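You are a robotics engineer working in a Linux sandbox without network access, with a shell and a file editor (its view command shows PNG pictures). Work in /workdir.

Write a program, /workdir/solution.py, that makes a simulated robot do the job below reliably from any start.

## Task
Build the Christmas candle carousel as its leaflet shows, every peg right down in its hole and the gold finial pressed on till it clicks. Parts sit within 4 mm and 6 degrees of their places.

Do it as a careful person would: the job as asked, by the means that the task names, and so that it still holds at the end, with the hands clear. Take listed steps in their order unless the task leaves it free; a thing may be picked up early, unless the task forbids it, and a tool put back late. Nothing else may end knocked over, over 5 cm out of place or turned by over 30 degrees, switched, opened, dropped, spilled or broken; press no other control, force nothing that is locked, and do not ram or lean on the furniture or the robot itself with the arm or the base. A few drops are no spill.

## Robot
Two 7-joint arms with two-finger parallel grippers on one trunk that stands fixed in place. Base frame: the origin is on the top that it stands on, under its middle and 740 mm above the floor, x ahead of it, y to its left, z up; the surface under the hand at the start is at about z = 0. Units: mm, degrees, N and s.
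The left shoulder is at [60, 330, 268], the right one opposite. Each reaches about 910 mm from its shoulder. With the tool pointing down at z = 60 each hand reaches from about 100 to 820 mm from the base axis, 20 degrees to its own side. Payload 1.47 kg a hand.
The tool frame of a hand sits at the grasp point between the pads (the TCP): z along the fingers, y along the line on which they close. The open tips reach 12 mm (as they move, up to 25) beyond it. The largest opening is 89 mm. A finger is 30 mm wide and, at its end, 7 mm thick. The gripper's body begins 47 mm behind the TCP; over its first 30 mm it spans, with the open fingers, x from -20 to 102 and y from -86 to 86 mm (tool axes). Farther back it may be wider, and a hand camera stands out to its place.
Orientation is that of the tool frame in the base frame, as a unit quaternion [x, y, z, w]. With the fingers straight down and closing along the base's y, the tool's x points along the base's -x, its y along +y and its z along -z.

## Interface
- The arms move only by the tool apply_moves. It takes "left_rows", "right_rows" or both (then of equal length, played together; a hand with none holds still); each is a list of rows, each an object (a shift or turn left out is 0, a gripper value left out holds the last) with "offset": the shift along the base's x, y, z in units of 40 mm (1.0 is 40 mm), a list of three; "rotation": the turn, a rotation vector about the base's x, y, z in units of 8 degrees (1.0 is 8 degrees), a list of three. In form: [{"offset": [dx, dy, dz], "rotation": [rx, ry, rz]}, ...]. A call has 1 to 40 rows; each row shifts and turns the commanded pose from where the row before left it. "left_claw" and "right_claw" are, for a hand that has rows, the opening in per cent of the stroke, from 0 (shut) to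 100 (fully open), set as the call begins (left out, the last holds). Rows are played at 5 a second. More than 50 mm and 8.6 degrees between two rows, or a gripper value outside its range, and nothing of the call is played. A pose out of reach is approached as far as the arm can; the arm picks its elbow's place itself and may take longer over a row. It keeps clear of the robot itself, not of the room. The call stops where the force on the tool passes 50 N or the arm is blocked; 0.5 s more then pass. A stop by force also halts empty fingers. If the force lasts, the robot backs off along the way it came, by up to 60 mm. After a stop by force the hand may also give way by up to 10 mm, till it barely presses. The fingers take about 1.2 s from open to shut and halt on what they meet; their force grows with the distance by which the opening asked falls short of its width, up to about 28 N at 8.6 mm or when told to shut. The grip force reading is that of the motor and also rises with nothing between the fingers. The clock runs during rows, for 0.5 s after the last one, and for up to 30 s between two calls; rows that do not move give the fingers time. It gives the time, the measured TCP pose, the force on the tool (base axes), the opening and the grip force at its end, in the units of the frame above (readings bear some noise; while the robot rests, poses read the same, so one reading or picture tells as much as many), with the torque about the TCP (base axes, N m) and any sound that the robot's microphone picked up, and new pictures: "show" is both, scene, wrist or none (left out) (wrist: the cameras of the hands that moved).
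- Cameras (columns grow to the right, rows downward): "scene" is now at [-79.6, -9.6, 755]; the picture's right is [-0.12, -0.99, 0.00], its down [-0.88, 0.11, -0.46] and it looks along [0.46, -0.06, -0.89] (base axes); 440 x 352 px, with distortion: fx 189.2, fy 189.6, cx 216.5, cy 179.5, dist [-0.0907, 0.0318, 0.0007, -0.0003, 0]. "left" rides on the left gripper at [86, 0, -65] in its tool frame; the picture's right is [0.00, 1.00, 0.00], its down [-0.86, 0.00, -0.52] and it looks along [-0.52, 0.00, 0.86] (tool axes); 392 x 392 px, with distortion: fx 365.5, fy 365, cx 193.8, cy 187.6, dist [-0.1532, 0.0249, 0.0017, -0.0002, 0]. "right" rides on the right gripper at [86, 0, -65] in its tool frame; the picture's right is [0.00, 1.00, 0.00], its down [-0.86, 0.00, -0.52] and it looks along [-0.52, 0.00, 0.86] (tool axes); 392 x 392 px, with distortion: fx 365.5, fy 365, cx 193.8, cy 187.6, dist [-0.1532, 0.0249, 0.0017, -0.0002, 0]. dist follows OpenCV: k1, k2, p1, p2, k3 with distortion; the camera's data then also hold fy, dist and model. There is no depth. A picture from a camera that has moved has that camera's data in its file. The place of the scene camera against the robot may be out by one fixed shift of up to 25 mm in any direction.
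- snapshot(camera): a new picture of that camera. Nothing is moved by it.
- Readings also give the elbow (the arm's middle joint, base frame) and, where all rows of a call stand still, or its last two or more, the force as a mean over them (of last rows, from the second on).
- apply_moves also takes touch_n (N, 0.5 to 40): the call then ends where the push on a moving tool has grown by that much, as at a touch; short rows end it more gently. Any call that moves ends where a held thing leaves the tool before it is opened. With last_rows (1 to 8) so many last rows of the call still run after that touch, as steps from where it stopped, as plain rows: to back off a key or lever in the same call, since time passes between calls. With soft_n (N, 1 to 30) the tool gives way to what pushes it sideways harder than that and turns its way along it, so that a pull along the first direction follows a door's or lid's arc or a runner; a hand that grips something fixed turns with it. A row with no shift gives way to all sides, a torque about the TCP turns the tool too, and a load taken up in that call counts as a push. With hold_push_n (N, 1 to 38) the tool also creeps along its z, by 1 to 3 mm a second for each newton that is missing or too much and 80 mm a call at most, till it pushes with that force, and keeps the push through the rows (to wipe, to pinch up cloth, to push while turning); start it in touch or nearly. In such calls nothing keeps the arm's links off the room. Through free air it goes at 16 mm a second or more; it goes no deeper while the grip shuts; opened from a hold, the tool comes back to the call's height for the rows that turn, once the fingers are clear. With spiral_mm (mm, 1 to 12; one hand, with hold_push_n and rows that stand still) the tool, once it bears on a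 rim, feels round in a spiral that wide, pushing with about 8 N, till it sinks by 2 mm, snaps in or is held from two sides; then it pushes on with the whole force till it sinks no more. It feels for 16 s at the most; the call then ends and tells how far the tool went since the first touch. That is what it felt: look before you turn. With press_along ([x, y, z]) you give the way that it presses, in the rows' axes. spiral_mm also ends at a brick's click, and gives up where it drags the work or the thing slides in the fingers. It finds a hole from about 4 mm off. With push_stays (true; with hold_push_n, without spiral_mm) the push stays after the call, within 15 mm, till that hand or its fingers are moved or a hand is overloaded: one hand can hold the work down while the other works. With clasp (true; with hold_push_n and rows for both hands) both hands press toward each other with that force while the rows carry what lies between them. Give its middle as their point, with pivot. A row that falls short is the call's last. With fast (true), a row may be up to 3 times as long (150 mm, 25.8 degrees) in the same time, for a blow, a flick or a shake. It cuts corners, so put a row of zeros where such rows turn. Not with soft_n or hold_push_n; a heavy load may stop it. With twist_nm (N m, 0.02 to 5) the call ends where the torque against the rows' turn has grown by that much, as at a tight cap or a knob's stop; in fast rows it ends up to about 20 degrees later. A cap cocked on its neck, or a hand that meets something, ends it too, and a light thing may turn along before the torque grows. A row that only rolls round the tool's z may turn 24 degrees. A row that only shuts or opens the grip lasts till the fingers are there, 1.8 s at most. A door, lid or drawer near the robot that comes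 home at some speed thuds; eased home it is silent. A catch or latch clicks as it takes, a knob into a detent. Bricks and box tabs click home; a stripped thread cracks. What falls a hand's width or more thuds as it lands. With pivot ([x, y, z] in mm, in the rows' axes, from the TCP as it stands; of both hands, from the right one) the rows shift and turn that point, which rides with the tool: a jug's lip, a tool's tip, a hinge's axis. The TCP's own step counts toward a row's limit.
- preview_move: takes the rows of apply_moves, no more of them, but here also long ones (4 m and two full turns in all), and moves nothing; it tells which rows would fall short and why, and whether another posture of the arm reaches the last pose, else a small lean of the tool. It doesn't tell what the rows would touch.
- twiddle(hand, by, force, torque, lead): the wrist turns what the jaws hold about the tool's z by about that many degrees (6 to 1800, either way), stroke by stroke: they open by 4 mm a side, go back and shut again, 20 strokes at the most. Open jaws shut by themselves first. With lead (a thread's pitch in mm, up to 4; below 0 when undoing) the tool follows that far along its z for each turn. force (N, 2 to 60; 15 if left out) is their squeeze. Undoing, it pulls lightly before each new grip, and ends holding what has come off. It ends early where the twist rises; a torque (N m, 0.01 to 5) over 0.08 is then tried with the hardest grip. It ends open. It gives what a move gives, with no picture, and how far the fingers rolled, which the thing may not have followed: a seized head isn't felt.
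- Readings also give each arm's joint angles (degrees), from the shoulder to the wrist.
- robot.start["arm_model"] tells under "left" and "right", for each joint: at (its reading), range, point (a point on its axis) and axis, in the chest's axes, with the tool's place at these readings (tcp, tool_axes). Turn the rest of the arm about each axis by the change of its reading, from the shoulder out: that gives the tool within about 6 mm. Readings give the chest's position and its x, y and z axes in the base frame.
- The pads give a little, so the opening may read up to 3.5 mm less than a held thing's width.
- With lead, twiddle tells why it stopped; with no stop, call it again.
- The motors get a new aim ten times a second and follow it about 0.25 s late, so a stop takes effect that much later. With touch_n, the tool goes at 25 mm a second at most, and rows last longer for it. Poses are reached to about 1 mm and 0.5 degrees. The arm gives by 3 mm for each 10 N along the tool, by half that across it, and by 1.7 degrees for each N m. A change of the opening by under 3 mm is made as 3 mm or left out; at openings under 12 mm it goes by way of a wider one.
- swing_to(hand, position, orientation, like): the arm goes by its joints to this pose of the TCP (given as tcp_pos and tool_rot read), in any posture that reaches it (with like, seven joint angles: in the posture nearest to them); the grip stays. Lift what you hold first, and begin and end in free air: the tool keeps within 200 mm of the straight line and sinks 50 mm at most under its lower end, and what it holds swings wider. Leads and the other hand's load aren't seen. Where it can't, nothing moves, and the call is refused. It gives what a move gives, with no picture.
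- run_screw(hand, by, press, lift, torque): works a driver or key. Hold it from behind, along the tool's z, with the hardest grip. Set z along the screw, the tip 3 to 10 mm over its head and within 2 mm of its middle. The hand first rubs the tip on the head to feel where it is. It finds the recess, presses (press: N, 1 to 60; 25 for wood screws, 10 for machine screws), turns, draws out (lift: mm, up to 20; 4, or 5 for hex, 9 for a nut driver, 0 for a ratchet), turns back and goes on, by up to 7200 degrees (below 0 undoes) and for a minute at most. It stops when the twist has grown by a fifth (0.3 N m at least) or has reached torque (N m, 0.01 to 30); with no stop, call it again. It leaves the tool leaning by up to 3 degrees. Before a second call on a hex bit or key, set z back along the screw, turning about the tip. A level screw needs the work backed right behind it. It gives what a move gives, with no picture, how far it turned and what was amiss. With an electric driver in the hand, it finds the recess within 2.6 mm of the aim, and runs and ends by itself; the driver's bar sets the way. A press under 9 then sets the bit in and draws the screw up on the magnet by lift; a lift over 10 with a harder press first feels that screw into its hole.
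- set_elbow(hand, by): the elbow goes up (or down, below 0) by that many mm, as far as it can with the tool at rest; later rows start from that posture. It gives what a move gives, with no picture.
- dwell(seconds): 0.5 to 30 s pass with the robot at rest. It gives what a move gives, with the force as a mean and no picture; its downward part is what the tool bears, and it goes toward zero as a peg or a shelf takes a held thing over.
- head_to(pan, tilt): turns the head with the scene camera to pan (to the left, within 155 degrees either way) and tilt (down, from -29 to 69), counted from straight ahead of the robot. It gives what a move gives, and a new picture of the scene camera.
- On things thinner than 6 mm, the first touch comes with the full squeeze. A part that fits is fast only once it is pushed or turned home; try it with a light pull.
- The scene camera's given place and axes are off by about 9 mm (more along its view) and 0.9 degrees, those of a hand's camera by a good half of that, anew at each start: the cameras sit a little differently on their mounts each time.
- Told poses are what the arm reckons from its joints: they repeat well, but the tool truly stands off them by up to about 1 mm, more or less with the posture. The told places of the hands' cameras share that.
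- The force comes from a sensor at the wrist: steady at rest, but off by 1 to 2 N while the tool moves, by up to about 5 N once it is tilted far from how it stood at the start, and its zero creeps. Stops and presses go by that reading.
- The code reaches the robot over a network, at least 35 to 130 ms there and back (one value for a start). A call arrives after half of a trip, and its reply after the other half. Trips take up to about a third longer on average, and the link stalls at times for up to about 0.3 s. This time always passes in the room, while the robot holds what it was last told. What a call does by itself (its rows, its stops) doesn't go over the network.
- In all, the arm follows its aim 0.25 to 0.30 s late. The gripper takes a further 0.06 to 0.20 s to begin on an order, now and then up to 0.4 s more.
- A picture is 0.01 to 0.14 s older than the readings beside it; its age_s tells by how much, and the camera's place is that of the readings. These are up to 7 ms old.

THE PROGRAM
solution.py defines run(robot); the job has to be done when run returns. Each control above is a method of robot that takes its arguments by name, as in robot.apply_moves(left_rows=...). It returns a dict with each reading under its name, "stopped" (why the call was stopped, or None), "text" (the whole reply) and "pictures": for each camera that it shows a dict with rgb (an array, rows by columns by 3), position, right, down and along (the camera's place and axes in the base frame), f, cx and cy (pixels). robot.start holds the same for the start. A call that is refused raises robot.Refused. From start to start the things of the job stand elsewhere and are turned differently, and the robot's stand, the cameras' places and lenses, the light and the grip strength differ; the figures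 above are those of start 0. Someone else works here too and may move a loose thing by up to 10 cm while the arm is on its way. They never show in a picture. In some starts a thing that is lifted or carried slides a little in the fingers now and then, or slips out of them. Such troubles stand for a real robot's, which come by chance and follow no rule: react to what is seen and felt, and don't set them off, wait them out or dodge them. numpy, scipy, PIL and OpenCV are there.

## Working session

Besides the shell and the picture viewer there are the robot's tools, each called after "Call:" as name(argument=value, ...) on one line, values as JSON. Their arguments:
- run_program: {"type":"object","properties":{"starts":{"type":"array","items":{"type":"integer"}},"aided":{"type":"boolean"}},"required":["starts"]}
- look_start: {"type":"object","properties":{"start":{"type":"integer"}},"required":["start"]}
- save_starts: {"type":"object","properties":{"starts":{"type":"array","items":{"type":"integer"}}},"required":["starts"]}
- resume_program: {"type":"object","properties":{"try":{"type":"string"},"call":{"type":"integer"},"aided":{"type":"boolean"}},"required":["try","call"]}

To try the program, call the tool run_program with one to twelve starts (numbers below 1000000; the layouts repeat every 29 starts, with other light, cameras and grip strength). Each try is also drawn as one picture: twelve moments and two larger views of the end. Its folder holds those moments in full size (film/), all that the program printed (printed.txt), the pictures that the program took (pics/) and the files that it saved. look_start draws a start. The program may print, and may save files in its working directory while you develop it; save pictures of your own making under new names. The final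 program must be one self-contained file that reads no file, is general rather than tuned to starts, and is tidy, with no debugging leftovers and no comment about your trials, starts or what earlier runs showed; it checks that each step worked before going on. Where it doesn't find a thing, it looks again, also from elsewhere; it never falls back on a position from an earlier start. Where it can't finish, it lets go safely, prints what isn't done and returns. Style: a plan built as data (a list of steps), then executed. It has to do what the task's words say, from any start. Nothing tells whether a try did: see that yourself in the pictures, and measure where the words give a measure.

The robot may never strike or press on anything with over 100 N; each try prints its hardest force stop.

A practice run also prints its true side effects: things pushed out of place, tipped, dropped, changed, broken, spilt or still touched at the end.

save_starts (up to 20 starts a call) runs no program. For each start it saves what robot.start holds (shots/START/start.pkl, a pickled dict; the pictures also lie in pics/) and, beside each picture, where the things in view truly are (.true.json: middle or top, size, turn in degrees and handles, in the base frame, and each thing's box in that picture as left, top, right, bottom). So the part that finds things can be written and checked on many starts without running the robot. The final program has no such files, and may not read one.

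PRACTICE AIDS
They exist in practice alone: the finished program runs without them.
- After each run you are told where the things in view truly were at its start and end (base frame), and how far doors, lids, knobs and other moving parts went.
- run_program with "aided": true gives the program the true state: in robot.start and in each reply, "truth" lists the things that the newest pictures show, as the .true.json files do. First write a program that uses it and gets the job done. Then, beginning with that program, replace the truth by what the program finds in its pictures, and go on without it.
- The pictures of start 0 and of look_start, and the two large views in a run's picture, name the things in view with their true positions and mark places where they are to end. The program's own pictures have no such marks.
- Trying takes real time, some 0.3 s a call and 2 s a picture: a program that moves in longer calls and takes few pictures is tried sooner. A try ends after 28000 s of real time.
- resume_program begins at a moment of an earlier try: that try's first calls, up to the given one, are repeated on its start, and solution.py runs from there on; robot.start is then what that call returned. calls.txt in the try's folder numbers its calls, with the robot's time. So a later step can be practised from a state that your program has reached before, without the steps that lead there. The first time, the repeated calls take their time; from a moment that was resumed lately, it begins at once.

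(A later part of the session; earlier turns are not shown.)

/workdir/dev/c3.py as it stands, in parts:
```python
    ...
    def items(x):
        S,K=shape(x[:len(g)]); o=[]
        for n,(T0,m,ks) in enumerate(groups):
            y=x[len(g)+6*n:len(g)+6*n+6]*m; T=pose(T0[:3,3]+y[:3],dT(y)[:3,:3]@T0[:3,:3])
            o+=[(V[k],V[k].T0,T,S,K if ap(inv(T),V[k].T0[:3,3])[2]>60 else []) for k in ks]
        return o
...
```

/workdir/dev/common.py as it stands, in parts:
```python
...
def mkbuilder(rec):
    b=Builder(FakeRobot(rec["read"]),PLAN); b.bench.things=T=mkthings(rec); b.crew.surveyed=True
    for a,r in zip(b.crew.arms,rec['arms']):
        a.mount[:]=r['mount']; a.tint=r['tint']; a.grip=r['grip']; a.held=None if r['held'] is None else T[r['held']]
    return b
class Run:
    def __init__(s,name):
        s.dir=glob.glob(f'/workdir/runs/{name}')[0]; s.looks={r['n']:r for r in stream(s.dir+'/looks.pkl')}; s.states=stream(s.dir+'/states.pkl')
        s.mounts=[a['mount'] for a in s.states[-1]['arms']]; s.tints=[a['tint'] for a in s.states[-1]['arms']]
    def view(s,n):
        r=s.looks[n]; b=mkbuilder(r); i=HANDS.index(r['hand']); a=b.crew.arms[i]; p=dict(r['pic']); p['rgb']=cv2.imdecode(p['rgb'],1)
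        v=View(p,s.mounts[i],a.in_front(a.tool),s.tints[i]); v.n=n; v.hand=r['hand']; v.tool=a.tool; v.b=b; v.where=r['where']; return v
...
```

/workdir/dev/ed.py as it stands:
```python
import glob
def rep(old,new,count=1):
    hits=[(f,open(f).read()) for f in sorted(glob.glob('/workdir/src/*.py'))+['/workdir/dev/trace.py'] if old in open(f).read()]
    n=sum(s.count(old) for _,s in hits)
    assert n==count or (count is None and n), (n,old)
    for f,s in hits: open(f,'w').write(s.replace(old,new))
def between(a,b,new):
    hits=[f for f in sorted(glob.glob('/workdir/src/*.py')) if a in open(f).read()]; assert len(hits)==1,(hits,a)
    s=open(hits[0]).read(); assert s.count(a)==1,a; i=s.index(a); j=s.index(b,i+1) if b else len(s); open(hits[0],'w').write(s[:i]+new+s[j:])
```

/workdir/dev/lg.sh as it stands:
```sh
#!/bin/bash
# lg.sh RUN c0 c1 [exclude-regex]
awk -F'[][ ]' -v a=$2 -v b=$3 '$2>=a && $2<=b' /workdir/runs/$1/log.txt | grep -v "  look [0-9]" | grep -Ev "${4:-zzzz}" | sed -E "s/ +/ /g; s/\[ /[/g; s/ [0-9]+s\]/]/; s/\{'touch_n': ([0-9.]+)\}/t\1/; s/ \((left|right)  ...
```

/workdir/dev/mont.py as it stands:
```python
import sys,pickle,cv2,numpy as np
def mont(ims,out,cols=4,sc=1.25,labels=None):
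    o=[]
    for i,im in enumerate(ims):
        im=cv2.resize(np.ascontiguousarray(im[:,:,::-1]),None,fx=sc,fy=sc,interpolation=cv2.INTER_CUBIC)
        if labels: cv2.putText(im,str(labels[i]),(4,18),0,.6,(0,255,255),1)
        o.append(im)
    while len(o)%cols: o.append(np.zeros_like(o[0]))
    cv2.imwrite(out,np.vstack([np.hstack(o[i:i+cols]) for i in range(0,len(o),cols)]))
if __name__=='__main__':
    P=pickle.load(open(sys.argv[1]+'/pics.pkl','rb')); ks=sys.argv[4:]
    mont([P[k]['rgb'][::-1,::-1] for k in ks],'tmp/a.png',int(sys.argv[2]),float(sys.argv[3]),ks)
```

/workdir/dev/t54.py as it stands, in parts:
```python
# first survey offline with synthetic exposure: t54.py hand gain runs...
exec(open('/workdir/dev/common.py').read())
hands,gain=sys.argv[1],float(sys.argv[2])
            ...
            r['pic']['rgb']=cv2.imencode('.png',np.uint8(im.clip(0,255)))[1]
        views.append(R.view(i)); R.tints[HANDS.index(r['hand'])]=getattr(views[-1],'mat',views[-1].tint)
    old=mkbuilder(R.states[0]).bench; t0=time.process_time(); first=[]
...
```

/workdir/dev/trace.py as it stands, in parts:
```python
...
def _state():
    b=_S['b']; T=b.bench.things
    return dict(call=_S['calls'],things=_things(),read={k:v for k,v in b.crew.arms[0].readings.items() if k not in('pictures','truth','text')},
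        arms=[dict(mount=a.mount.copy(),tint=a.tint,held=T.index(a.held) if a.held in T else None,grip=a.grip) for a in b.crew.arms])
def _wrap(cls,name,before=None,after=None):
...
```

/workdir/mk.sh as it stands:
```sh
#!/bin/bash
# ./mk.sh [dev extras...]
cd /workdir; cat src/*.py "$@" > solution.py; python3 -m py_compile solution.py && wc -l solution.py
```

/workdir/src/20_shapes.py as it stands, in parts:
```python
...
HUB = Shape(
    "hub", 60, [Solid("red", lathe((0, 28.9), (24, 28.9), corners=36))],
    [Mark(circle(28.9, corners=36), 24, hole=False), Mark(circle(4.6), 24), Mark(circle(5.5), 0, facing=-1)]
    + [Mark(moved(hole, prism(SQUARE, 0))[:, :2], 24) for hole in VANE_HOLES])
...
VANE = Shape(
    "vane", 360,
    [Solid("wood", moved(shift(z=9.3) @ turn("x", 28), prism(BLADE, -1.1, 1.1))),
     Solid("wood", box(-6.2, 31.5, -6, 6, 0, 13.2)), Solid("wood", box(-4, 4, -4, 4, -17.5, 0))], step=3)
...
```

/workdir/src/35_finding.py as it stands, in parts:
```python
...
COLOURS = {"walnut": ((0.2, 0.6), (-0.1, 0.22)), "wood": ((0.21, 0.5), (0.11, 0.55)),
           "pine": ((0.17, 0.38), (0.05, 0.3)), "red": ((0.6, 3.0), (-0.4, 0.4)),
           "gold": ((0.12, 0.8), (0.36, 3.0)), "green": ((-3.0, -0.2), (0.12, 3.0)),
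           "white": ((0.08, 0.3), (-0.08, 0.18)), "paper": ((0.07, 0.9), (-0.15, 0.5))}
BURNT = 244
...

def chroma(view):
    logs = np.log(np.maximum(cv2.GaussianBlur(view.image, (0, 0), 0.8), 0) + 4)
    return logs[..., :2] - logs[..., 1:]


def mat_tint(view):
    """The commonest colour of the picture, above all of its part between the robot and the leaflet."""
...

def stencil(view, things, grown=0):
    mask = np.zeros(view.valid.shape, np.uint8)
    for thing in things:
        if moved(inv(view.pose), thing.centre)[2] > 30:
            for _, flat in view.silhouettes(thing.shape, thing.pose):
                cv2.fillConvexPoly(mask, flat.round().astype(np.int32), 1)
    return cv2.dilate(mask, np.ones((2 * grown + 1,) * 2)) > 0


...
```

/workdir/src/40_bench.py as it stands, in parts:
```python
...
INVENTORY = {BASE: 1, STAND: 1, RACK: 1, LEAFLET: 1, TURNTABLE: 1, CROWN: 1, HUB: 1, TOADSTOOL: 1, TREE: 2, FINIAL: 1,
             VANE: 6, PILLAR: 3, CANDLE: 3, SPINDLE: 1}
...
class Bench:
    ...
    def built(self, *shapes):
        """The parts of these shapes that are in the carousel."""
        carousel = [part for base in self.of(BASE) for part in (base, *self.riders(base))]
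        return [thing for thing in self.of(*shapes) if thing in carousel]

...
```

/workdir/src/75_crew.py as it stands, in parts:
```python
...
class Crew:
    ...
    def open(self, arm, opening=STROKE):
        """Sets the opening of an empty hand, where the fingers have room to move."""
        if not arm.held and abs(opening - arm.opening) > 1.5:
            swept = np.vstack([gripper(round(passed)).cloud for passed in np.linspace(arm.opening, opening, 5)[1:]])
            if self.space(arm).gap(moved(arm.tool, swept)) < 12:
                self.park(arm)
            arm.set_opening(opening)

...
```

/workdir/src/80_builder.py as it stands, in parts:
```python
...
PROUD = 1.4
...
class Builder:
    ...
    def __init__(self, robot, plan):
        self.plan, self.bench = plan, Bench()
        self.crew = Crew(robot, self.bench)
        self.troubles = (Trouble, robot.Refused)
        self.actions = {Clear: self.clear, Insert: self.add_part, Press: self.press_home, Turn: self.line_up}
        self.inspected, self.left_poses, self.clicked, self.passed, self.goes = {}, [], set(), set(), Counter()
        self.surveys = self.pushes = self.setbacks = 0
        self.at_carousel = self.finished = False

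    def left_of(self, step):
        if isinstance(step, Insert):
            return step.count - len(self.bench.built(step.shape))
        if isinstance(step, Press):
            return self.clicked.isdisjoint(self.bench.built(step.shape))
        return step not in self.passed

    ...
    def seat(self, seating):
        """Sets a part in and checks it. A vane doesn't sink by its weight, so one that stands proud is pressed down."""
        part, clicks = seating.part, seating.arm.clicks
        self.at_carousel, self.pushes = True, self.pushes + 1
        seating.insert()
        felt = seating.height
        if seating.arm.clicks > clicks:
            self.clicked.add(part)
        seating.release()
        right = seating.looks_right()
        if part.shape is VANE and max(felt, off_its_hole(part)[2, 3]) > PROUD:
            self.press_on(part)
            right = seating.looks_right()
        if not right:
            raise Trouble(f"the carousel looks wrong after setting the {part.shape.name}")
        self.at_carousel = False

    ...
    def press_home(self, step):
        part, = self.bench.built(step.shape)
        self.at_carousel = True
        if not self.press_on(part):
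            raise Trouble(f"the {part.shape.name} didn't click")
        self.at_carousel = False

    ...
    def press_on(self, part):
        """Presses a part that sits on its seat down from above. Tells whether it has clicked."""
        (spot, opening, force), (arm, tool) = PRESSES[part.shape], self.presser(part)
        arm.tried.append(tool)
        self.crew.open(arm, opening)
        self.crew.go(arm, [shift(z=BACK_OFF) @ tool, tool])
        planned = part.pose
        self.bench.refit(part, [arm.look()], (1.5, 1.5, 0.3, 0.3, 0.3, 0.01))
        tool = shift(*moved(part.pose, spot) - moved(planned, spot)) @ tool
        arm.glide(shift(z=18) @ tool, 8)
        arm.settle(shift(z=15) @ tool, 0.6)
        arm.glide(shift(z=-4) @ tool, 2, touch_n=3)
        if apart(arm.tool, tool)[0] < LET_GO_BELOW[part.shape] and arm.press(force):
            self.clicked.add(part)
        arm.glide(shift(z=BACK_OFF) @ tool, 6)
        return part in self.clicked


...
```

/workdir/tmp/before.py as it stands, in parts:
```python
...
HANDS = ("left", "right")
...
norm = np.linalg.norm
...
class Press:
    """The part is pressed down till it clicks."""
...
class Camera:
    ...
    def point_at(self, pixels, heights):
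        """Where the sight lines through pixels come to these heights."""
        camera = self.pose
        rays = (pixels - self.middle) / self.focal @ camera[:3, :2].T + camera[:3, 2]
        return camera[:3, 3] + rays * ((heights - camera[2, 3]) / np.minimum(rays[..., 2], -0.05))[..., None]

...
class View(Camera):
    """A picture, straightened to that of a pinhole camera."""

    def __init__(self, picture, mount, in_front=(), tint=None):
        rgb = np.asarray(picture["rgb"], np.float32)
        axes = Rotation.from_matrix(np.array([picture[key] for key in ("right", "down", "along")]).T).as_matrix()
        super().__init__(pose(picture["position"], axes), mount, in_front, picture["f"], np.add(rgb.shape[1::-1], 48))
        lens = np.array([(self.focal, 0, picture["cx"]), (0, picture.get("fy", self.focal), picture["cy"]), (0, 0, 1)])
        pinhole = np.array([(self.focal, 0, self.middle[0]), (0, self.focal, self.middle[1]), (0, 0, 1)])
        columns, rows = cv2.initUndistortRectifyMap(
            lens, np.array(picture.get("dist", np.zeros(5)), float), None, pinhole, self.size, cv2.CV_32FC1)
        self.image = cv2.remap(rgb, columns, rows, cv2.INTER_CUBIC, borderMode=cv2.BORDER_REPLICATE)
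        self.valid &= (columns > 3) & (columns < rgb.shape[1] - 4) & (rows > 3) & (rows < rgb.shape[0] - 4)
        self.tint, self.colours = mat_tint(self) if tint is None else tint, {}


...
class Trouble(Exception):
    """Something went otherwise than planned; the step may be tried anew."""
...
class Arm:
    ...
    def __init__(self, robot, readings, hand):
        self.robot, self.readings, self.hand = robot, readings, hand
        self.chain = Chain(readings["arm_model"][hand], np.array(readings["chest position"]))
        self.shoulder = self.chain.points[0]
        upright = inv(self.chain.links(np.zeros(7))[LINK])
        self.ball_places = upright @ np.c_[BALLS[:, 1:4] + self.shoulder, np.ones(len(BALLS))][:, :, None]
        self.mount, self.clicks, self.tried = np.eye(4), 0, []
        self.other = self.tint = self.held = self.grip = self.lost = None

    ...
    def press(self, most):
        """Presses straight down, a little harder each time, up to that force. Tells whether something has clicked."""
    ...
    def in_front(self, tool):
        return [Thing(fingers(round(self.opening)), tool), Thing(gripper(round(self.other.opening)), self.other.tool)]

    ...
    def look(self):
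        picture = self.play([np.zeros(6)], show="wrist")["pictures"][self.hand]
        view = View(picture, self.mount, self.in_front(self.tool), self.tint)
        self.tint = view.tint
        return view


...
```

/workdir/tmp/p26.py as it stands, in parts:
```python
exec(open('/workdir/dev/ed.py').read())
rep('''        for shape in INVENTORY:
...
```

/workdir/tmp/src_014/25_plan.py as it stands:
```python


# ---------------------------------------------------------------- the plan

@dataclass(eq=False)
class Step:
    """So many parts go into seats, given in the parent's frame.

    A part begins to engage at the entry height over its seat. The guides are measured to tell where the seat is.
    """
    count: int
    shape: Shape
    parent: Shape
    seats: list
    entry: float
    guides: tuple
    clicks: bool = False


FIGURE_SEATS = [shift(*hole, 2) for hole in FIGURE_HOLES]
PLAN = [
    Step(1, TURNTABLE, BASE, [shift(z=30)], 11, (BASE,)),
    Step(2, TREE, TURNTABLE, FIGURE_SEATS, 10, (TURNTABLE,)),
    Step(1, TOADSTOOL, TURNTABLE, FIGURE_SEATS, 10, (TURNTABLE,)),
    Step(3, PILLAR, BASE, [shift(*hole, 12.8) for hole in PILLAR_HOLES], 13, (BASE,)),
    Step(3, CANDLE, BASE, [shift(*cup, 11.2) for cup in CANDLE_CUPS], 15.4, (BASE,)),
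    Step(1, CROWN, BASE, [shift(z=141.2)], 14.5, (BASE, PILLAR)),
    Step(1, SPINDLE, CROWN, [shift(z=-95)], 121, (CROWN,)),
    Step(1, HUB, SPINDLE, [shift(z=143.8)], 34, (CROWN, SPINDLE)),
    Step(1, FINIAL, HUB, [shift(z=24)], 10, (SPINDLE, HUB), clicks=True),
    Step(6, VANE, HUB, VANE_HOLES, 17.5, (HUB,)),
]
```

```bash
cd /workdir && grep -n "tint\|chroma" src/*.py dev/trace.py dev/inject.py dev/common.py | cut -c1-170; cat > tmp/p27.py <<'E'
exec(open('/workdir/dev/ed.py').read())
between('def chroma(view):','def stencil(','''def chroma(rgb):
    logs = np.log(np.maximum(rgb, 0) + 4)
    return logs[..., :2] - logs[..., 1:]


def mat_colour(view):
    """The commonest colour of the picture, above all of its part between the robot and the leaflet."""
    usable = view.valid & (view.image.max(2) < BURNT)
    colours = cv2.GaussianBlur(view.image, (0, 0), 1.5)[usable]
    ahead = view.point_at(np.argwhere(usable)[:, ::-1], 0.0)[:, 0]
    counts, reds, blues = np.histogram2d(*chroma(colours).T, bins=70, range=((-0.55, 0.15), (-0.2, 0.5)),
                                         weights=np.where(ahead < 400, 1, 0.05))
    row, column = np.unravel_index(cv2.GaussianBlur(counts, (0, 0), 1).argmax(), counts.shape)
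    return np.median(colours[norm(chroma(colours) - (reds[row], blues[column]), axis=1) < 0.05], axis=0)


def coloured(view, colour):
    """From 0 to 1, how surely each pixel has the colour. A channel that is burnt out may stand for a brighter one."""
    if colour not in view.colours:
        low, high = np.array(COLOURS[colour], np.float32).T
        smooth = cv2.GaussianBlur(view.image, (0, 0), 0.8)
        relative, burnt = chroma(smooth) - chroma(view.gain * view.mat), np.clip((smooth[..., :2] - BURNT) / 8, 0, 1)
        inside = np.minimum(relative + 0.3 * burnt - low, high - relative).min(2)
        view.colours[colour] = np.float32(np.clip(0.5 + inside / 0.06, 0, 1) * (smooth.max(2) > 22))
    return view.colours[colour]


''')
rep('''"""A picture, straightened to that of a pinhole camera."""''','''"""A picture, straightened to that of a pinhole camera, and brightened if that camera shows the mat dark."""''')
rep("in_front=(), tint=None)","in_front=(), mat=None)")
rep('''        self.tint, self.colours = mat_tint(self) if tint is None else tint, {}
''','''        self.mat, self.colours = mat_colour(self) if mat is None else mat, {}
        self.gain = max(1.0, 100 / self.mat[1])
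        self.image *= self.gain
''')
rep("self.other = self.tint =","self.other = self.mat =")
rep("self.in_front(self.tool), self.tint)","self.in_front(self.tool), self.mat)")
rep("self.tint = view.tint","self.mat = view.mat")
rep("tint=a.tint","tint=a.mat")
s=open('/workdir/dev/common.py').read()
s=s.replace("a.tint=r['tint']","a.mat=r['tint']").replace("s.tints=[a['tint'] for a in s.states[-1]['arms']]","s.tints=[None,None]; s.tints=[s.view(min(n for n,r in s.looks.items() if r['hand']==h)).mat for h in HANDS]")
open('/workdir/dev/common.py','w').write(s)
E
python3 tmp/p27.py; sed -i "s/getattr(views\[-1\],'mat',views\[-1\].tint)/views[-1].mat/" dev/t54.py
(python3 dev/t54.py lr 1 026_start12[0-2] 032_start307 032_start327 032_start406 > tmp/o1.txt 2>&1 &  python3 dev/t54.py lr 0.42 026_start11[6-9] 032_start323 032_start396 > tmp/o2.txt 2>&1; wait); cat tmp/o1.txt tmp/o2.txt
```

```text
src/30_vision.py:62:    def __init__(self, picture, mount, in_front=(), tint=None):
src/30_vision.py:72:        self.tint, self.colours = mat_tint(self) if tint is None else tint, {}
src/35_finding.py:15:def chroma(view):
src/35_finding.py:20:def mat_tint(view):
src/35_finding.py:23:    colours, ahead = chroma(view)[usable], view.point_at(np.argwhere(usable)[:, ::-1], 0.0)[:, 0]
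src/35_finding.py:34:        relative = chroma(view) - view.tint
src/60_arm.py:29:        self.other = self.tint = self.held = self.grip = self.lost = None
src/60_arm.py:163:        view = View(picture, self.mount, self.in_front(self.tool), self.tint)
src/60_arm.py:164:        self.tint = view.tint
dev/trace.py:19:        arms=[dict(mount=a.mount.copy(),tint=a.tint,held=T.index(a.held) if a.held in T else None,grip=a.grip) for a in b.crew.arms])
dev/common.py:63:        a.mount[:]=r['mount']; a.tint=r['tint']; a.grip=r['grip']; a.held=None if r['held'] is None else T[r['held']]
dev/common.py:68:        s.mounts=[a['mount'] for a in s.states[-1]['arms']]; s.tints=[a['tint'] for a in s.states[-1]['arms']]
dev/common.py:71:        v=View(p,s.mounts[i],a.in_front(a.tool),s.tints[i]); v.n=n; v.hand=r['hand']; v.tool=a.tool; v.b=b; v.where=r['where']; return v
026_start120 lr 1.0 [0.94, 0.93] 24 64 low [] lost [('vane', 0.45, [353.5, 533.4, 34.7]), ('vane', 0.43, [410.7, 627.8, 32.4]), ('vane', 0.43, [445.5, 348.6, 43.3]), ('vane', 0.43, [392.3, 637.5, 33.7])] new [('vane', 0.9, [361.1, 507.4, 26.7]), ('vane', 0.86, [360.6, 453.2, 26.7]), ('vane', 0.89, [464.9, 689.7, 23.6]), ('vane', 0.83, [463.0, 352.6, 19.2])]
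026_start121 lr 1.0 [0.89, 0.91] 24 58 low [] lost [] new []
026_start122 lr 1.0 [0.89, 0.92] 24 70 low [] lost [] new []
032_start307 lr 1.0 [0.75, 0.89] 24 73 low [] lost [] new []
032_start327 lr 1.0 [0.92, 0.92] 24 59 low [] lost [] new []
032_start406 lr 1.0 [0.93, 0.92] 24 60 low [] lost [] new []
026_start116 lr 0.42 [0.89, 0.89] 24 65 low [] lost [('leaflet', 0.79, [510.9, 74.5, 1.2])] new [('leaflet', 0.77, [510.9, 73.5, 1.2])]
026_start117 lr 0.42 [0.89, 0.83] 24 56 low [] lost [] new []
026_start118 lr 0.42 [0.8, 0.89] 24 55 low [] lost [('finial', 0.55, [155.1, 551.6, -0.0])] new [('finial', 0.63, [144.4, 527.7, 6.4])]
026_start119 lr 0.42 [0.84, 0.87] 24 58 low [] lost [('toadstool', 0.78, [507.6, -135.8, 8.4])] new [('toadstool', 0.76, [486.4, -127.6, 0.0])]
032_start323 lr 0.42 [0.89, 0.85] 24 58 low [('candle', 0.5)] lost [] new []
032_start396 lr 0.42 [0.91, 0.85] 24 52 low [('candle', 0.55)] lost [] new []
```

```bash
cd /workdir && grep -E "TROUBLE|REFUSED|WRONG|FALLEN|CRASH|PREVIEW" runs/026_start1{16,17,18,19,21,22,23,24,25}/log.txt | cut -c10-230; for r in 116; do n=$(grep TROUBLE runs/026_start$r/log.txt | head -1 | sed -E 's/\[([0-9]+) .*/\1/'); W=150 dev/lg.sh 026_start$r $((n-7)) $((n+8)) "swing|rack"; done
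```

```text
start116/log.txt:[22 45s] PREVIEW left hand would fall short: row 1 (row 1: the arm would meet the robot's body; short by 12.0 mm and 0.0 degrees; another posture of the arm reaches th first_survey/calibrate/overview/park
start116/log.txt:[42 114s] PREVIEW right hand would fall short: row 1 (row 1: the arm would meet the robot's body; short by 8.0 mm and 0.0 degrees; another posture of the arm reaches th take/get_hold/go/way/swung_way/ways
start116/log.txt:[51 132s] TROUBLE Trouble("the fingers didn't shut on the turntable") at ['advance', 'add_part', 'fit_in', 'take', 'get_hold', 'shut_on']
start118/log.txt:[483 904s] TROUBLE Trouble("the finial wasn't where it had been") at ['advance', 'add_part', 'fit_in', 'take', 'get_hold', 'last_look']
start119/log.txt:[22 43s] PREVIEW left hand would fall short: row 1 (row 1: the arm would meet the robot's body; short by 9.0 mm and 0.0 degrees; another posture of the arm reaches the first_survey/calibrate/overview/park
start119/log.txt:[466 934s] REFUSED swing_to it found no way there; nothing moved
start121/log.txt:[23 47s] PREVIEW left hand would fall short: row 1 (row 1: the arm would meet the robot's body; short by 9.0 mm and 0.0 degrees; another posture of the arm reaches the first_survey/calibrate/overview/park
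start121/log.txt:[505 971s] REFUSED swing_to it found no way there; nothing moved
start122/log.txt:[23 50s] PREVIEW left hand would fall short: row 1 (row 1: the arm would meet the robot's body; short by 14.0 mm and 0.0 degrees; another posture of the arm reaches th first_survey/calibrate/overview/park
start122/log.txt:[43 117s] PREVIEW right hand would fall short: row 1 (row 1: the arm would meet the robot's body; short by 8.0 mm and 0.0 degrees; another posture of the arm reaches th take/get_hold/go/way/swung_way/ways
start122/log.txt:[464 941s] TROUBLE Trouble('the finial slipped out of the left hand') at ['advance', 'add_part', 'fit_in', 'take', 'glide', '<genexpr>', 'play', 'call']
start123/log.txt:[42 116s] TROUBLE Trouble('the left arm found no free way') at ['advance', 'add_part', 'fit_in', 'take', 'get_hold', 'go']
start123/log.txt:[504 1066s] TROUBLE Trouble('the left arm fell short by 32 mm and 0 degrees') at ['advance', 'add_part', 'fit_in', 'seat', 'release', 'glide']
start124/log.txt:[22 44s] PREVIEW left hand would fall short: row 1 (row 1: the arm would meet the robot's body; short by 12.0 mm and 0.0 degrees; another posture of the arm reaches th first_survey/calibrate/overview/park
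start124/log.txt:[42 109s] PREVIEW right hand would fall short: row 1 (row 1: the arm would meet the robot's body; short by 8.0 mm and 0.0 degrees; another posture of the arm reaches th take/get_hold/go/way/swung_way/ways
start124/log.txt:[472 897s] REFUSED swing_to it found no way there; nothing moved
start125/log.txt:[23 49s] PREVIEW left hand would fall short: row 1 (row 1: the arm would meet the robot's body; short by 13.0 mm and 0.0 degrees; another posture of the arm reaches th first_survey/calibrate/overview/park
[45] . take/get_hold/last_look/look r [183.6 81.7 105.5] F [-0.1 -0.3 -0.2] w 44.0 {'show': 'wrist'} 
[45] refit turntable [19] 0.84 d [0.1 0. -0.9 0.5 0.1 0. ] -> [183.7 81. -0.4 168.5 -0.1 -0.1]
[46] . take/get_hold/shut_on/glide r [184.5 80.6 94.2] F [0. 0. 0.1] w 44.0 
[47] . take/get_hold/shut_on/glide r [183.7 80.8 52.6] F [0.2 0.1 0. ] w 44.0 t4 
[48] . take/get_hold/shut_on/glide r [183.2 80.4 39.3] F [0. -0.3 0.3] w 44.0 t3 
[49] . take/get_hold/shut_on/set_opening r [183.1 80.2 39. ] F [0. -0.2 0.3] w 0.0 {'right_claw': 0.0} 
[50] . take/get_hold/shut_on/set_opening r [183.1 80.2 39. ] F [0.1 -0.3 0.3] w 44.0 {'right_claw': 49.438202247191015} 
[51] . take/get_hold/shut_on/glide r [184.9 81.2 104.6] F [-0.2 -0.5 -0.3] w 44.0 
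[51] TROUBLE Trouble("the fingers didn't shut on the turntable") at ['advance', 'add_part', 'fit_in', 'take', 'get_hold', 'shut_on']
[51] === advance setting 1 x turntable on the base real 382 cpu 69 mem 267
[53] . make_sure_of/inspect/close_view/view_from/travel/glide l [189.4 84.8 152.6] F [-0.1 0.2 0.3] w 88.8 
[54] . make_sure_of/inspect/close_view/view_from/look l [189. 84.5 152.9] F [-0.3 0.3 0.5] w 88.8 {'show': 'wrist'} 
[57] . make_sure_of/inspect/close_view/view_from/look l [139. 36.2 137.3] F [-0.1 0.2 0.1] w 88.8 {'show': 'wrist'} 
[57] refit turntable [20, 21] False d [0. 0. 0. -0. -0. 0.] -> [183.7 81. -0.4 168.5 -0.1 -0.1]
[57] refit turntable [20, 21] 0.89 d [0. 0. 0. 0. -0. 0.] -> [136.2 50. -0.4 50.1 0.2 0. ]
[57] choose turntable [136.2 50. -0.4 50.1 0.2 0. ] firm-direct 2.1 s -> ('right', 'cost', 0.4, 'grasp', [0.0, -0.0, 39.9, -45.0, 0.0, 180.0], 'take',
```

```bash
cd /workdir && W=230 dev/lg.sh 026_start123 500 512 "rack|refit"; grep "choose finial" runs/026_start123/log.txt | sed -E "s/ +/ /g" | cut -c1-330; cat src/78_seating.py | sed -n 1,139p
```

```text
[500] . seat/push_in/glide l [255.2 -170.4 248. ] F [-0.1 1.8 2.1] w 22.0 t3 STOP row 4
[500] at [-0. -0.6 1.6 -0.3 -0.4 -0.4] touch t3
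[501] . seat/push_in/glide l [255.2 -170.5 248.1] F [-0.3 2.6 1.7] w 22.0 t7 STOP row 5
[501] at [-0.2 -0.6 1.6 -0.5 -0. 0. ] touch t7
[502] . seat/release/let_go/set_opening l [255.6 -170.1 247.4] F [-0.4 1.9 0.8] w 32.0 {'left_claw': 35.95505617977528} 
[503] . seat/release/glide l [228.5 -167.4 266.9] F [-0.2 2. 0.7] w 32.0 
[503] SOUND {'left hand out of reach, approached as far as the arm can': 'row 7 (row 7: the arm would meet the other arm; short by 6.0 mm and 0.0 degrees)'} seat/release/glide
[504] . seat/release/glide l [228.8 -167.3 266.8] F [-0.3 2. 0.7] w 32.0 
[504] SOUND {'left hand out of reach, approached as far as the arm can': 'row 1 (row 1: the arm would meet the other arm; short by 5.0 mm and 0.0 degrees)'} seat/release/glide
[504] TROUBLE Trouble('the left arm fell short by 32 mm and 0 degrees') at ['advance', 'add_part', 'fit_in', 'seat', 'release', 'glide']
[505] . recover/audit/look_at_carousel/park/travel/glide l [222.1 -147.7 300.3] F [0.1 1.9 0.7] w 32.0 
[506] . recover/audit/look_at_carousel/park/travel/swing l [429.5 227.5 409.3] F [0.5 1.2 1.1] w 32.0 
[507] . recover/audit/look_at_carousel/park/travel/swing l [264.3 482.5 440.5] F [-0.1 0.8 1. ] w 32.0 
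[508] . recover/audit/look_at_carousel/view_from/travel/swing r [244.1 -113.9 304.9] F [1.2 1.1 0.1] w 88.8 
[509] . recover/audit/look_at_carousel/view_from/travel/swing r [115.7 -67.7 303.7] F [0.9 0.9 0.3] w 88.8 
[510] . recover/audit/look_at_carousel/view_from/look r [116.1 -67.6 303.7] F [1. 0.7 0.8] w 88.8 {'show': 'wrist'} 
[511] . recover/audit/look_at_carousel/view_from/travel/swing r [154.2 -260.7 333. ] F [0.9 0.8 0.3] w 88.8 
[512] . recover/audit/look_at_carousel/view_from/look r [154.2 -260.4 333.3] F [0.8 1. 0.3] w 88.8 {'show': 'wrist'} 
[475 1013s] choose finial [284.5 343.4 8.2 177.2 -84. 0. ] firm-direct 1.9 s -> ('left', 'cost', 5.2, 'grasp', [19.9, 0.0, 32.6, 180.0, -55.0, 180.0], 'take', [177.2, -29.0, 0.0], 'leave', [255.5, -169.5, 246.5, 173.6, 54.7, -0.5], 'goal', [174.0, -0.3, -0.3], 9, 5, 0)
[770 1624s] choose finial [ 273.9 -170.1 213.6 86.3 0.9 0. ] firm-direct 7.7 s -> ('right', 'cost', 3.1, 'grasp', [0.0, -0.0, 40.0, -60.0, 0.0, 180.0], 'take', [-153.7, -0.5, 0.8], 'leave', [273.9, -169.5, 253.6, -153.7, -0.5, 0.8], 'goal', [86.3, 0.9, 0.0], 9, 5, 0)


# ---------------------------------------------------------------- seating a part

HOVER = 35.0
# How far beside the measured place a part is tried, go by go.
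SEARCH_RADII = (0, 0, 0, 0.8, 0, 0.8, 1.2, 1.5, 1.8, 2.0)
# These are pressed down afterwards, from such a height. A wedged vane that was drawn back would take the hub along.
LET_GO_BELOW = {FINIAL: 5.5, VANE: 10.0}


def off_its_hole(part):
    return inv(in_its_hole(part)) @ part.pose


def sits_right(part):
    """Whether the part is straight and right down in its hole; the finial may still wait for its press."""
    off = off_its_hole(part)
    return norm(off[:3, 3]) < (5.5 if part.shape is FINIAL else 3.5) and angle_between(off[:3, 2], UP) < 5.5


class Seating:
    """Sets the part in a hand into its seat, with the other hand's camera looking on."""

    def __init__(self, crew, transfer, step):
        self.crew, self.bench, self.transfer, self.step = crew, crew.bench, transfer, step
        self.arm, self.part, self.lookers = transfer.arm, transfer.thing, [transfer.arm]
        self.parent, = self.bench.built(step.parent)
        self.guides = self.bench.built(*step.guides)
        self.hole = inv(self.parent.pose) @ transfer.goal

    @property
    def seat(self):
        return self.parent.pose @ self.hole

    @property
    def height(self):
        return (inv(self.seat) @ self.part.pose)[2, 3]

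    @property
    def slid(self):
        return max(apart(self.transfer.grasp.frame, inv(self.arm.grip))) > 7

    @property
    def stops(self):
        return [self.tool_at(self.step.entry + HOVER), self.tool_at(0), self.tool_at(0) @ shift(z=-BACK_OFF)]

    def tool_at(self, height):
        return self.seat @ shift(z=height) @ inv(self.arm.grip)

    def look(self):
        return [arm.look() for arm in self.lookers]

    def approach(self):
        """Brings the part over its seat. Tells whether it still sits in the hand as was planned.

        A slide counts only once the other hand's camera has borne it out.
        """
        arm, grip = self.arm, self.arm.grip
        self.crew.open(arm.other)
        self.crew.go(arm, self.stops)
        self.measure(self.look())
        if self.slid:
            arm.grip = grip
            self.measure(self.post_onlooker([]))
        return not self.slid

    def insert(self):
        """Measures and tries, till the part is down in its hole."""
        arm, entry = self.arm, self.step.entry
        self.crew.go(arm, self.stops)
        self.lower_to(entry + 12)
        views, caught = [], None
        for attempt, radius in enumerate(SEARCH_RADII):
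            views = self.look() if attempt % 4 else self.post_onlooker(views[1:])
            before = self.tool_at(entry)
            there = self.measure(views)
            if caught is not None and not there:
                # The part has lifted its parent; both are set down again.
                arm.glide(caught, 2, touch_n=7)
                return
            if not there or self.bench.fallen(views):
                raise Trouble("the carousel isn't as it was")
            (distance, angle), caught = apart(before, self.tool_at(entry)), None
            if self.lower_to(entry + 5) and (angle < 4 and distance < 5 or attempt > 1):
                if self.push_in(shift(*polar(radius, 137.5 * attempt))):
                    return
                caught = arm.tool if self.height < entry - 3 else None
                arm.glide(shift(z=entry + 5 - self.height) @ arm.tool, 4)
        arm.tried.append(self.tool_at(0))
        raise Trouble(f"the {self.part.shape.name} won't go in")

    def lower_to(self, height):
        """Takes the part to a height over its seat, or backs off from what it meets. Tells whether the way was free."""
        touched = self.arm.glide(self.tool_at(height), 4, touch_n=4)
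        if touched:
            self.arm.glide(shift(z=8) @ self.arm.tool, 4)
        return not touched

    def post_onlooker(self, earlier):
        """Takes the other hand to where it sees what this one and the earlier views don't. Gives the views of both."""
        arm = self.arm
        path = self.crew.space(arm, other_postures=[REST]).followed(arm.joints, self.stops[1:])
        swept = [arm.joints] if path is None else [arm.joints, *path]
        views = [arm.look()]
        views += self.crew.close_view(arm.other, self.part, views + earlier, self.guides, swept, (230, 270, 320))
        self.lookers = [arm, arm.other][:len(views)]
        return views

    def measure(self, views):
        """Finds where the guides are, and how the part sits in the hand. Tells whether the views show the guides."""
        there = self.bench.register(self.guides, views)
        self.crew.gauge(self.arm, views)
        return there

    def push_in(self, aside):
        """Lowers the part gently, shifted by so much. Tells whether it has gone deep enough to be let go."""
        arm, entry, short = self.arm, self.step.entry, self.transfer.short
        arm.settle(aside @ self.tool_at(entry + 2))
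        arm.glide(aside @ self.tool_at(max(entry - 7, short)), 1, touch_n=2.5)
        if self.height > entry - 3:
            return False
        for force in (3, 7):
            if self.height > short + 1:
                arm.glide(aside @ self.tool_at(short or -force), 2, touch_n=force)
        return self.height < short + LET_GO_BELOW.get(self.part.shape, 2.5)

    def release(self):
        """Lets go and backs off."""
        arm, part = self.arm, self.part
        arm.let_go(self.transfer.leave_clearance)
        part.pose, part.home = nearest_twin(part.shape, self.seat, self.parent.pose), self.parent
        arm.glide(arm.tool @ shift(z=-BACK_OFF), 6)

    def looks_right(self):
        """Whether the part is seen in its seat, and the rest of the carousel as it was."""
        views = self.look()
        self.bench.register(self.guides, views)
        return self.bench.refit(self.part, views, ANY_PLAY) and sits_right(self.part) and not self.bench.fallen(views)
```

```bash
cd /workdir && cat src/25_plan.py; grep -c "seat/press_on/press" runs/02[56]*/log.txt | tr '\n' ' '; echo; grep -h "SEATED vane\|WRONG vane" runs/02[3456]*/log.txt | sed -E 's/.*(SEATED|WRONG) vane \[([^,]*), ([^,]*), ([^,]*),.*/\1 \4/' | sort -k2 -n | uniq -c | tr -s ' ' | tr '\n' ';'; sed -n '/def press(/,/def look/p' src/60_arm.py
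```

```text
# ---------------------------------------------------------------- the plan

@dataclass(eq=False)
class Clear:
    """Parts that the carousel would hem in, once it is that wide, are laid farther off."""
    shapes: tuple
    radius: float

    def __str__(self):
        return "clearing the ground round the base"


@dataclass(eq=False)
class Insert:
    """So many parts go into seats, given in the parent's frame.

    A part begins to engage at the entry height over its seat. The guides are measured to tell where the seat is.
    """
    count: int
    shape: Shape
    parent: Shape
    seats: list
    entry: float
    guides: tuple

    def __str__(self):
        return f"setting {self.count} x {self.shape.name} on the {self.parent.name}"


@dataclass(eq=False)
class Press:
    """The part is pressed down till it clicks."""
    shape: Shape

    def __str__(self):
        return f"pressing the {self.shape.name} home"


@dataclass(eq=False)
class Turn:
    """A part that turns freely is turned, by a part that sits in it, till it is that well in line with the base."""
    shape: Shape
    handles: tuple
    within: float

    def __str__(self):
        return f"lining up the {self.shape.name}"


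FIGURE_SEATS = [shift(*hole, 2) for hole in FIGURE_HOLES]
PLAN = [
    Insert(1, TURNTABLE, BASE, [shift(z=30)], entry=11, guides=(BASE,)),
    Insert(2, TREE, TURNTABLE, FIGURE_SEATS, entry=10, guides=(TURNTABLE,)),
    Insert(1, TOADSTOOL, TURNTABLE, FIGURE_SEATS, entry=10, guides=(TURNTABLE,)),
    Turn(TURNTABLE, handles=(TOADSTOOL, TREE), within=2.5),
    Clear((HUB, FINIAL), radius=95),
    Clear((VANE,), radius=125),
    Insert(3, PILLAR, BASE, [shift(*hole, 12.8) for hole in PILLAR_HOLES], entry=13, guides=(BASE,)),
    Insert(3, CANDLE, BASE, [shift(*cup, 11.2) for cup in CANDLE_CUPS], entry=15.4, guides=(BASE,)),
    Insert(1, CROWN, BASE, [shift(z=141.2)], entry=14.5, guides=(BASE, PILLAR)),
    Insert(1, SPINDLE, CROWN, [shift(z=-95)], entry=121, guides=(CROWN,)),
    Insert(1, HUB, SPINDLE, [shift(z=143.8)], entry=34, guides=(CROWN, SPINDLE)),
    Insert(1, FINIAL, HUB, [shift(z=24)], entry=10, guides=(SPINDLE, HUB)),
    Press(FINIAL),
    Insert(6, VANE, HUB, VANE_HOLES, entry=17.5, guides=(HUB,)),
    Turn(HUB, handles=(FINIAL,), within=1.6),
]
INSERTS = [step for step in PLAN if isinstance(step, Insert)]
PARTS = [step.shape for step in INSERTS]
runs/025_start100/log.txt:9 runs/025_start101/log.txt:0 runs/025_start75/log.txt:3 runs/025_start76/log.txt:7 runs/025_start77/log.txt:3 runs/025_start87/log.txt:0 runs/025_start89/log.txt:7 runs/025_start92/log.txt:6 runs/025_start96/log.txt:3 runs/025_start98/log.txt:0 runs/026_start116/log.txt:0 runs/026_start117/log.txt:0 runs/026_start118/log.txt:0 runs/026_start119/log.txt:0 runs/026_start120/log.txt:0 runs/026_start121/log.txt:3 runs/026_start122/log.txt:0 runs/026_start123/log.txt:0 runs/026_start124/log.txt:0 runs/026_start125/log.txt:0 
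 2 SEATED -1.6; 1 SEATED -1.5; 1 SEATED -0.9; 1 SEATED -0.8; 1 SEATED -0.7; 5 SEATED -0.6; 3 SEATED -0.5; 4 SEATED -0.4; 6 SEATED -0.3; 4 SEATED -0.2; 12 SEATED -0.1; 5 SEATED -0.0; 7 SEATED 0.0; 25 SEATED 0.1; 21 SEATED 0.2; 29 SEATED 0.3; 20 SEATED 0.4; 17 SEATED 0.5; 13 SEATED 0.6; 9 SEATED 0.7; 10 SEATED 0.8; 3 SEATED 0.9; 1 SEATED 1.0; 2 SEATED 1.1; 4 SEATED 1.2; 1 SEATED 1.3; 2 SEATED 1.5; 2 SEATED 1.6; 1 WRONG 5.3;    def press(self, most):
        """Presses straight down, a little harder each time, up to that force. Tells whether something has clicked."""
        start, zero, clicks, total = self.tool, self.force[2], self.clicks, np.zeros(6)
        while self.clicks == clicks and self.force[2] - zero < most and total[2] > -45:
            step = 0.6 * difference(self.tool, start)
            step[2] = -2.0
            self.play([step])
            total += step
        self.play([-total / 4] * 4)
        return self.clicks > clicks

    def settle(self, target, within=0.3):
        """Corrects the last fraction of a mm. Each correction rides on a hop, as the arm ignores tiny moves."""
        hop = np.array([0, 0, 2.6, 0, 0, 0])
        for gain in (0.8, 0.5, 0.4):
            miss = difference(self.tool, target)
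            foot = (target - self.tool) @ (self.grip if self.held else np.eye(4))[:, 3]
            if norm(foot[:2]) < within and abs(foot[2]) < 1 and norm(miss[3:]) < 0.6:
                return
            self.play([gain * miss + hop, -hop])

    def swing(self, posture, stride=LONG_STRIDE):
        """Goes to a posture by the joints, in stages that are short enough to keep to the planned way.

        Where a stage is refused, the arm takes shorter ones, and at last feels its way straight on.
        """
        stages = int(np.ceil((np.abs(posture - self.joints) / stride).max()))
        for stage in np.linspace(self.joints, posture, stages + 1)[1:]:
            tool = self.chain.tool_at(stage)
            try:
                stopped = self.call("swing_to", hand=self.hand, position=tool[:3, 3].tolist(), like=stage.tolist(),
                                    orientation=Rotation.from_matrix(tool[:3, :3]).as_quat().tolist())["stopped"]
            except self.robot.Refused:
                stopped = self.glide(tool, touch_n=7) if stride == SHORT_STRIDE else self.swing(stage, SHORT_STRIDE)
            if stopped:
                raise Trouble(f"the {self.hand} arm was stopped on its way")

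    def travel(self, way):
        """Glides to the poses and swings to the postures of a way. Tells whether it has got to the end."""
        for leg in way:
            if leg.ndim == 1:
                self.swing(leg)
            elif max(apart(self.tool, leg)) > 2:
                if not self.reaches(leg):
                    return False
                self.glide(leg)
        return True

    def set_opening(self, opening):
        if abs(opening - self.opening) > 1.5:
            self.play([np.zeros(6)], opening)

    def let_go(self, clearance):
        self.held = None
        self.set_opening(min(STROKE, self.opening + 2 * clearance))

    def in_front(self, tool):
        return [Thing(fingers(round(self.opening)), tool), Thing(gripper(round(self.other.opening)), self.other.tool)]

    def camera_at(self, tool):
        return Camera(tool @ CAMERA, self.mount, self.in_front(tool))

    def look(self):
```

```bash
cd /workdir && cat > tmp/p28.py <<'E'
exec(open('/workdir/dev/ed.py').read())
rep('''    """The part is pressed down till it clicks."""''','''    """The parts of a shape are pressed down from above, unless they went right home as they were set in."""''')
rep('''guides=(HUB,)),
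''','''guides=(HUB,)),
    Press(VANE),
''')
rep("self.inspected, self.left_poses, self.clicked,","self.inspected, self.left_poses, self.pressed,")
rep("            return self.clicked.isdisjoint(self.bench.built(step.shape))","            return INVENTORY[step.shape] - len(self.pressed.intersection(self.bench.built(step.shape)))")
rep('''        if seating.arm.clicks > clicks:
            self.clicked.add(part)
''','''        if seating.arm.clicks > clicks or part.shape is VANE and felt <= PROUD:
            self.pressed.add(part)
''')
rep('''> PROUD:
            self.press_on(part)
''','''> PROUD:
            self.pressed.discard(part)
            self.press_on(part)
''')
rep('''        part, = self.bench.built(step.shape)
        self.at_carousel = True
        if not self.press_on(part):
            raise Trouble(f"the {part.shape.name} didn't click")
''','''        part = next(one for one in self.bench.built(step.shape) if one not in self.pressed)
        self.at_carousel = True
        if not self.press_on(part):
            raise Trouble(f"the {part.shape.name} didn't go home")
''')
rep('''down from above. Tells whether it has clicked."""''','''down from above. Tells whether it is home: the finial has to click."""''')
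rep('''and arm.press(force):
            self.clicked.add(part)
''','''and (arm.press(force) or part.shape is VANE):
            self.pressed.add(part)
''')
rep("return part in self.clicked","return part in self.pressed")
E
python3 tmp/p28.py; grep -n "clicked" src/*.py dev/trace.py dev/inject.py | cut -c1-160; ./mk.sh dev/trace.py; awk 'length>120' src/*.py
```

```text
src/60_arm.py:100:        """Presses straight down, a little harder each time, up to that force. Tells whether something has clicked."""
3058 solution.py
```

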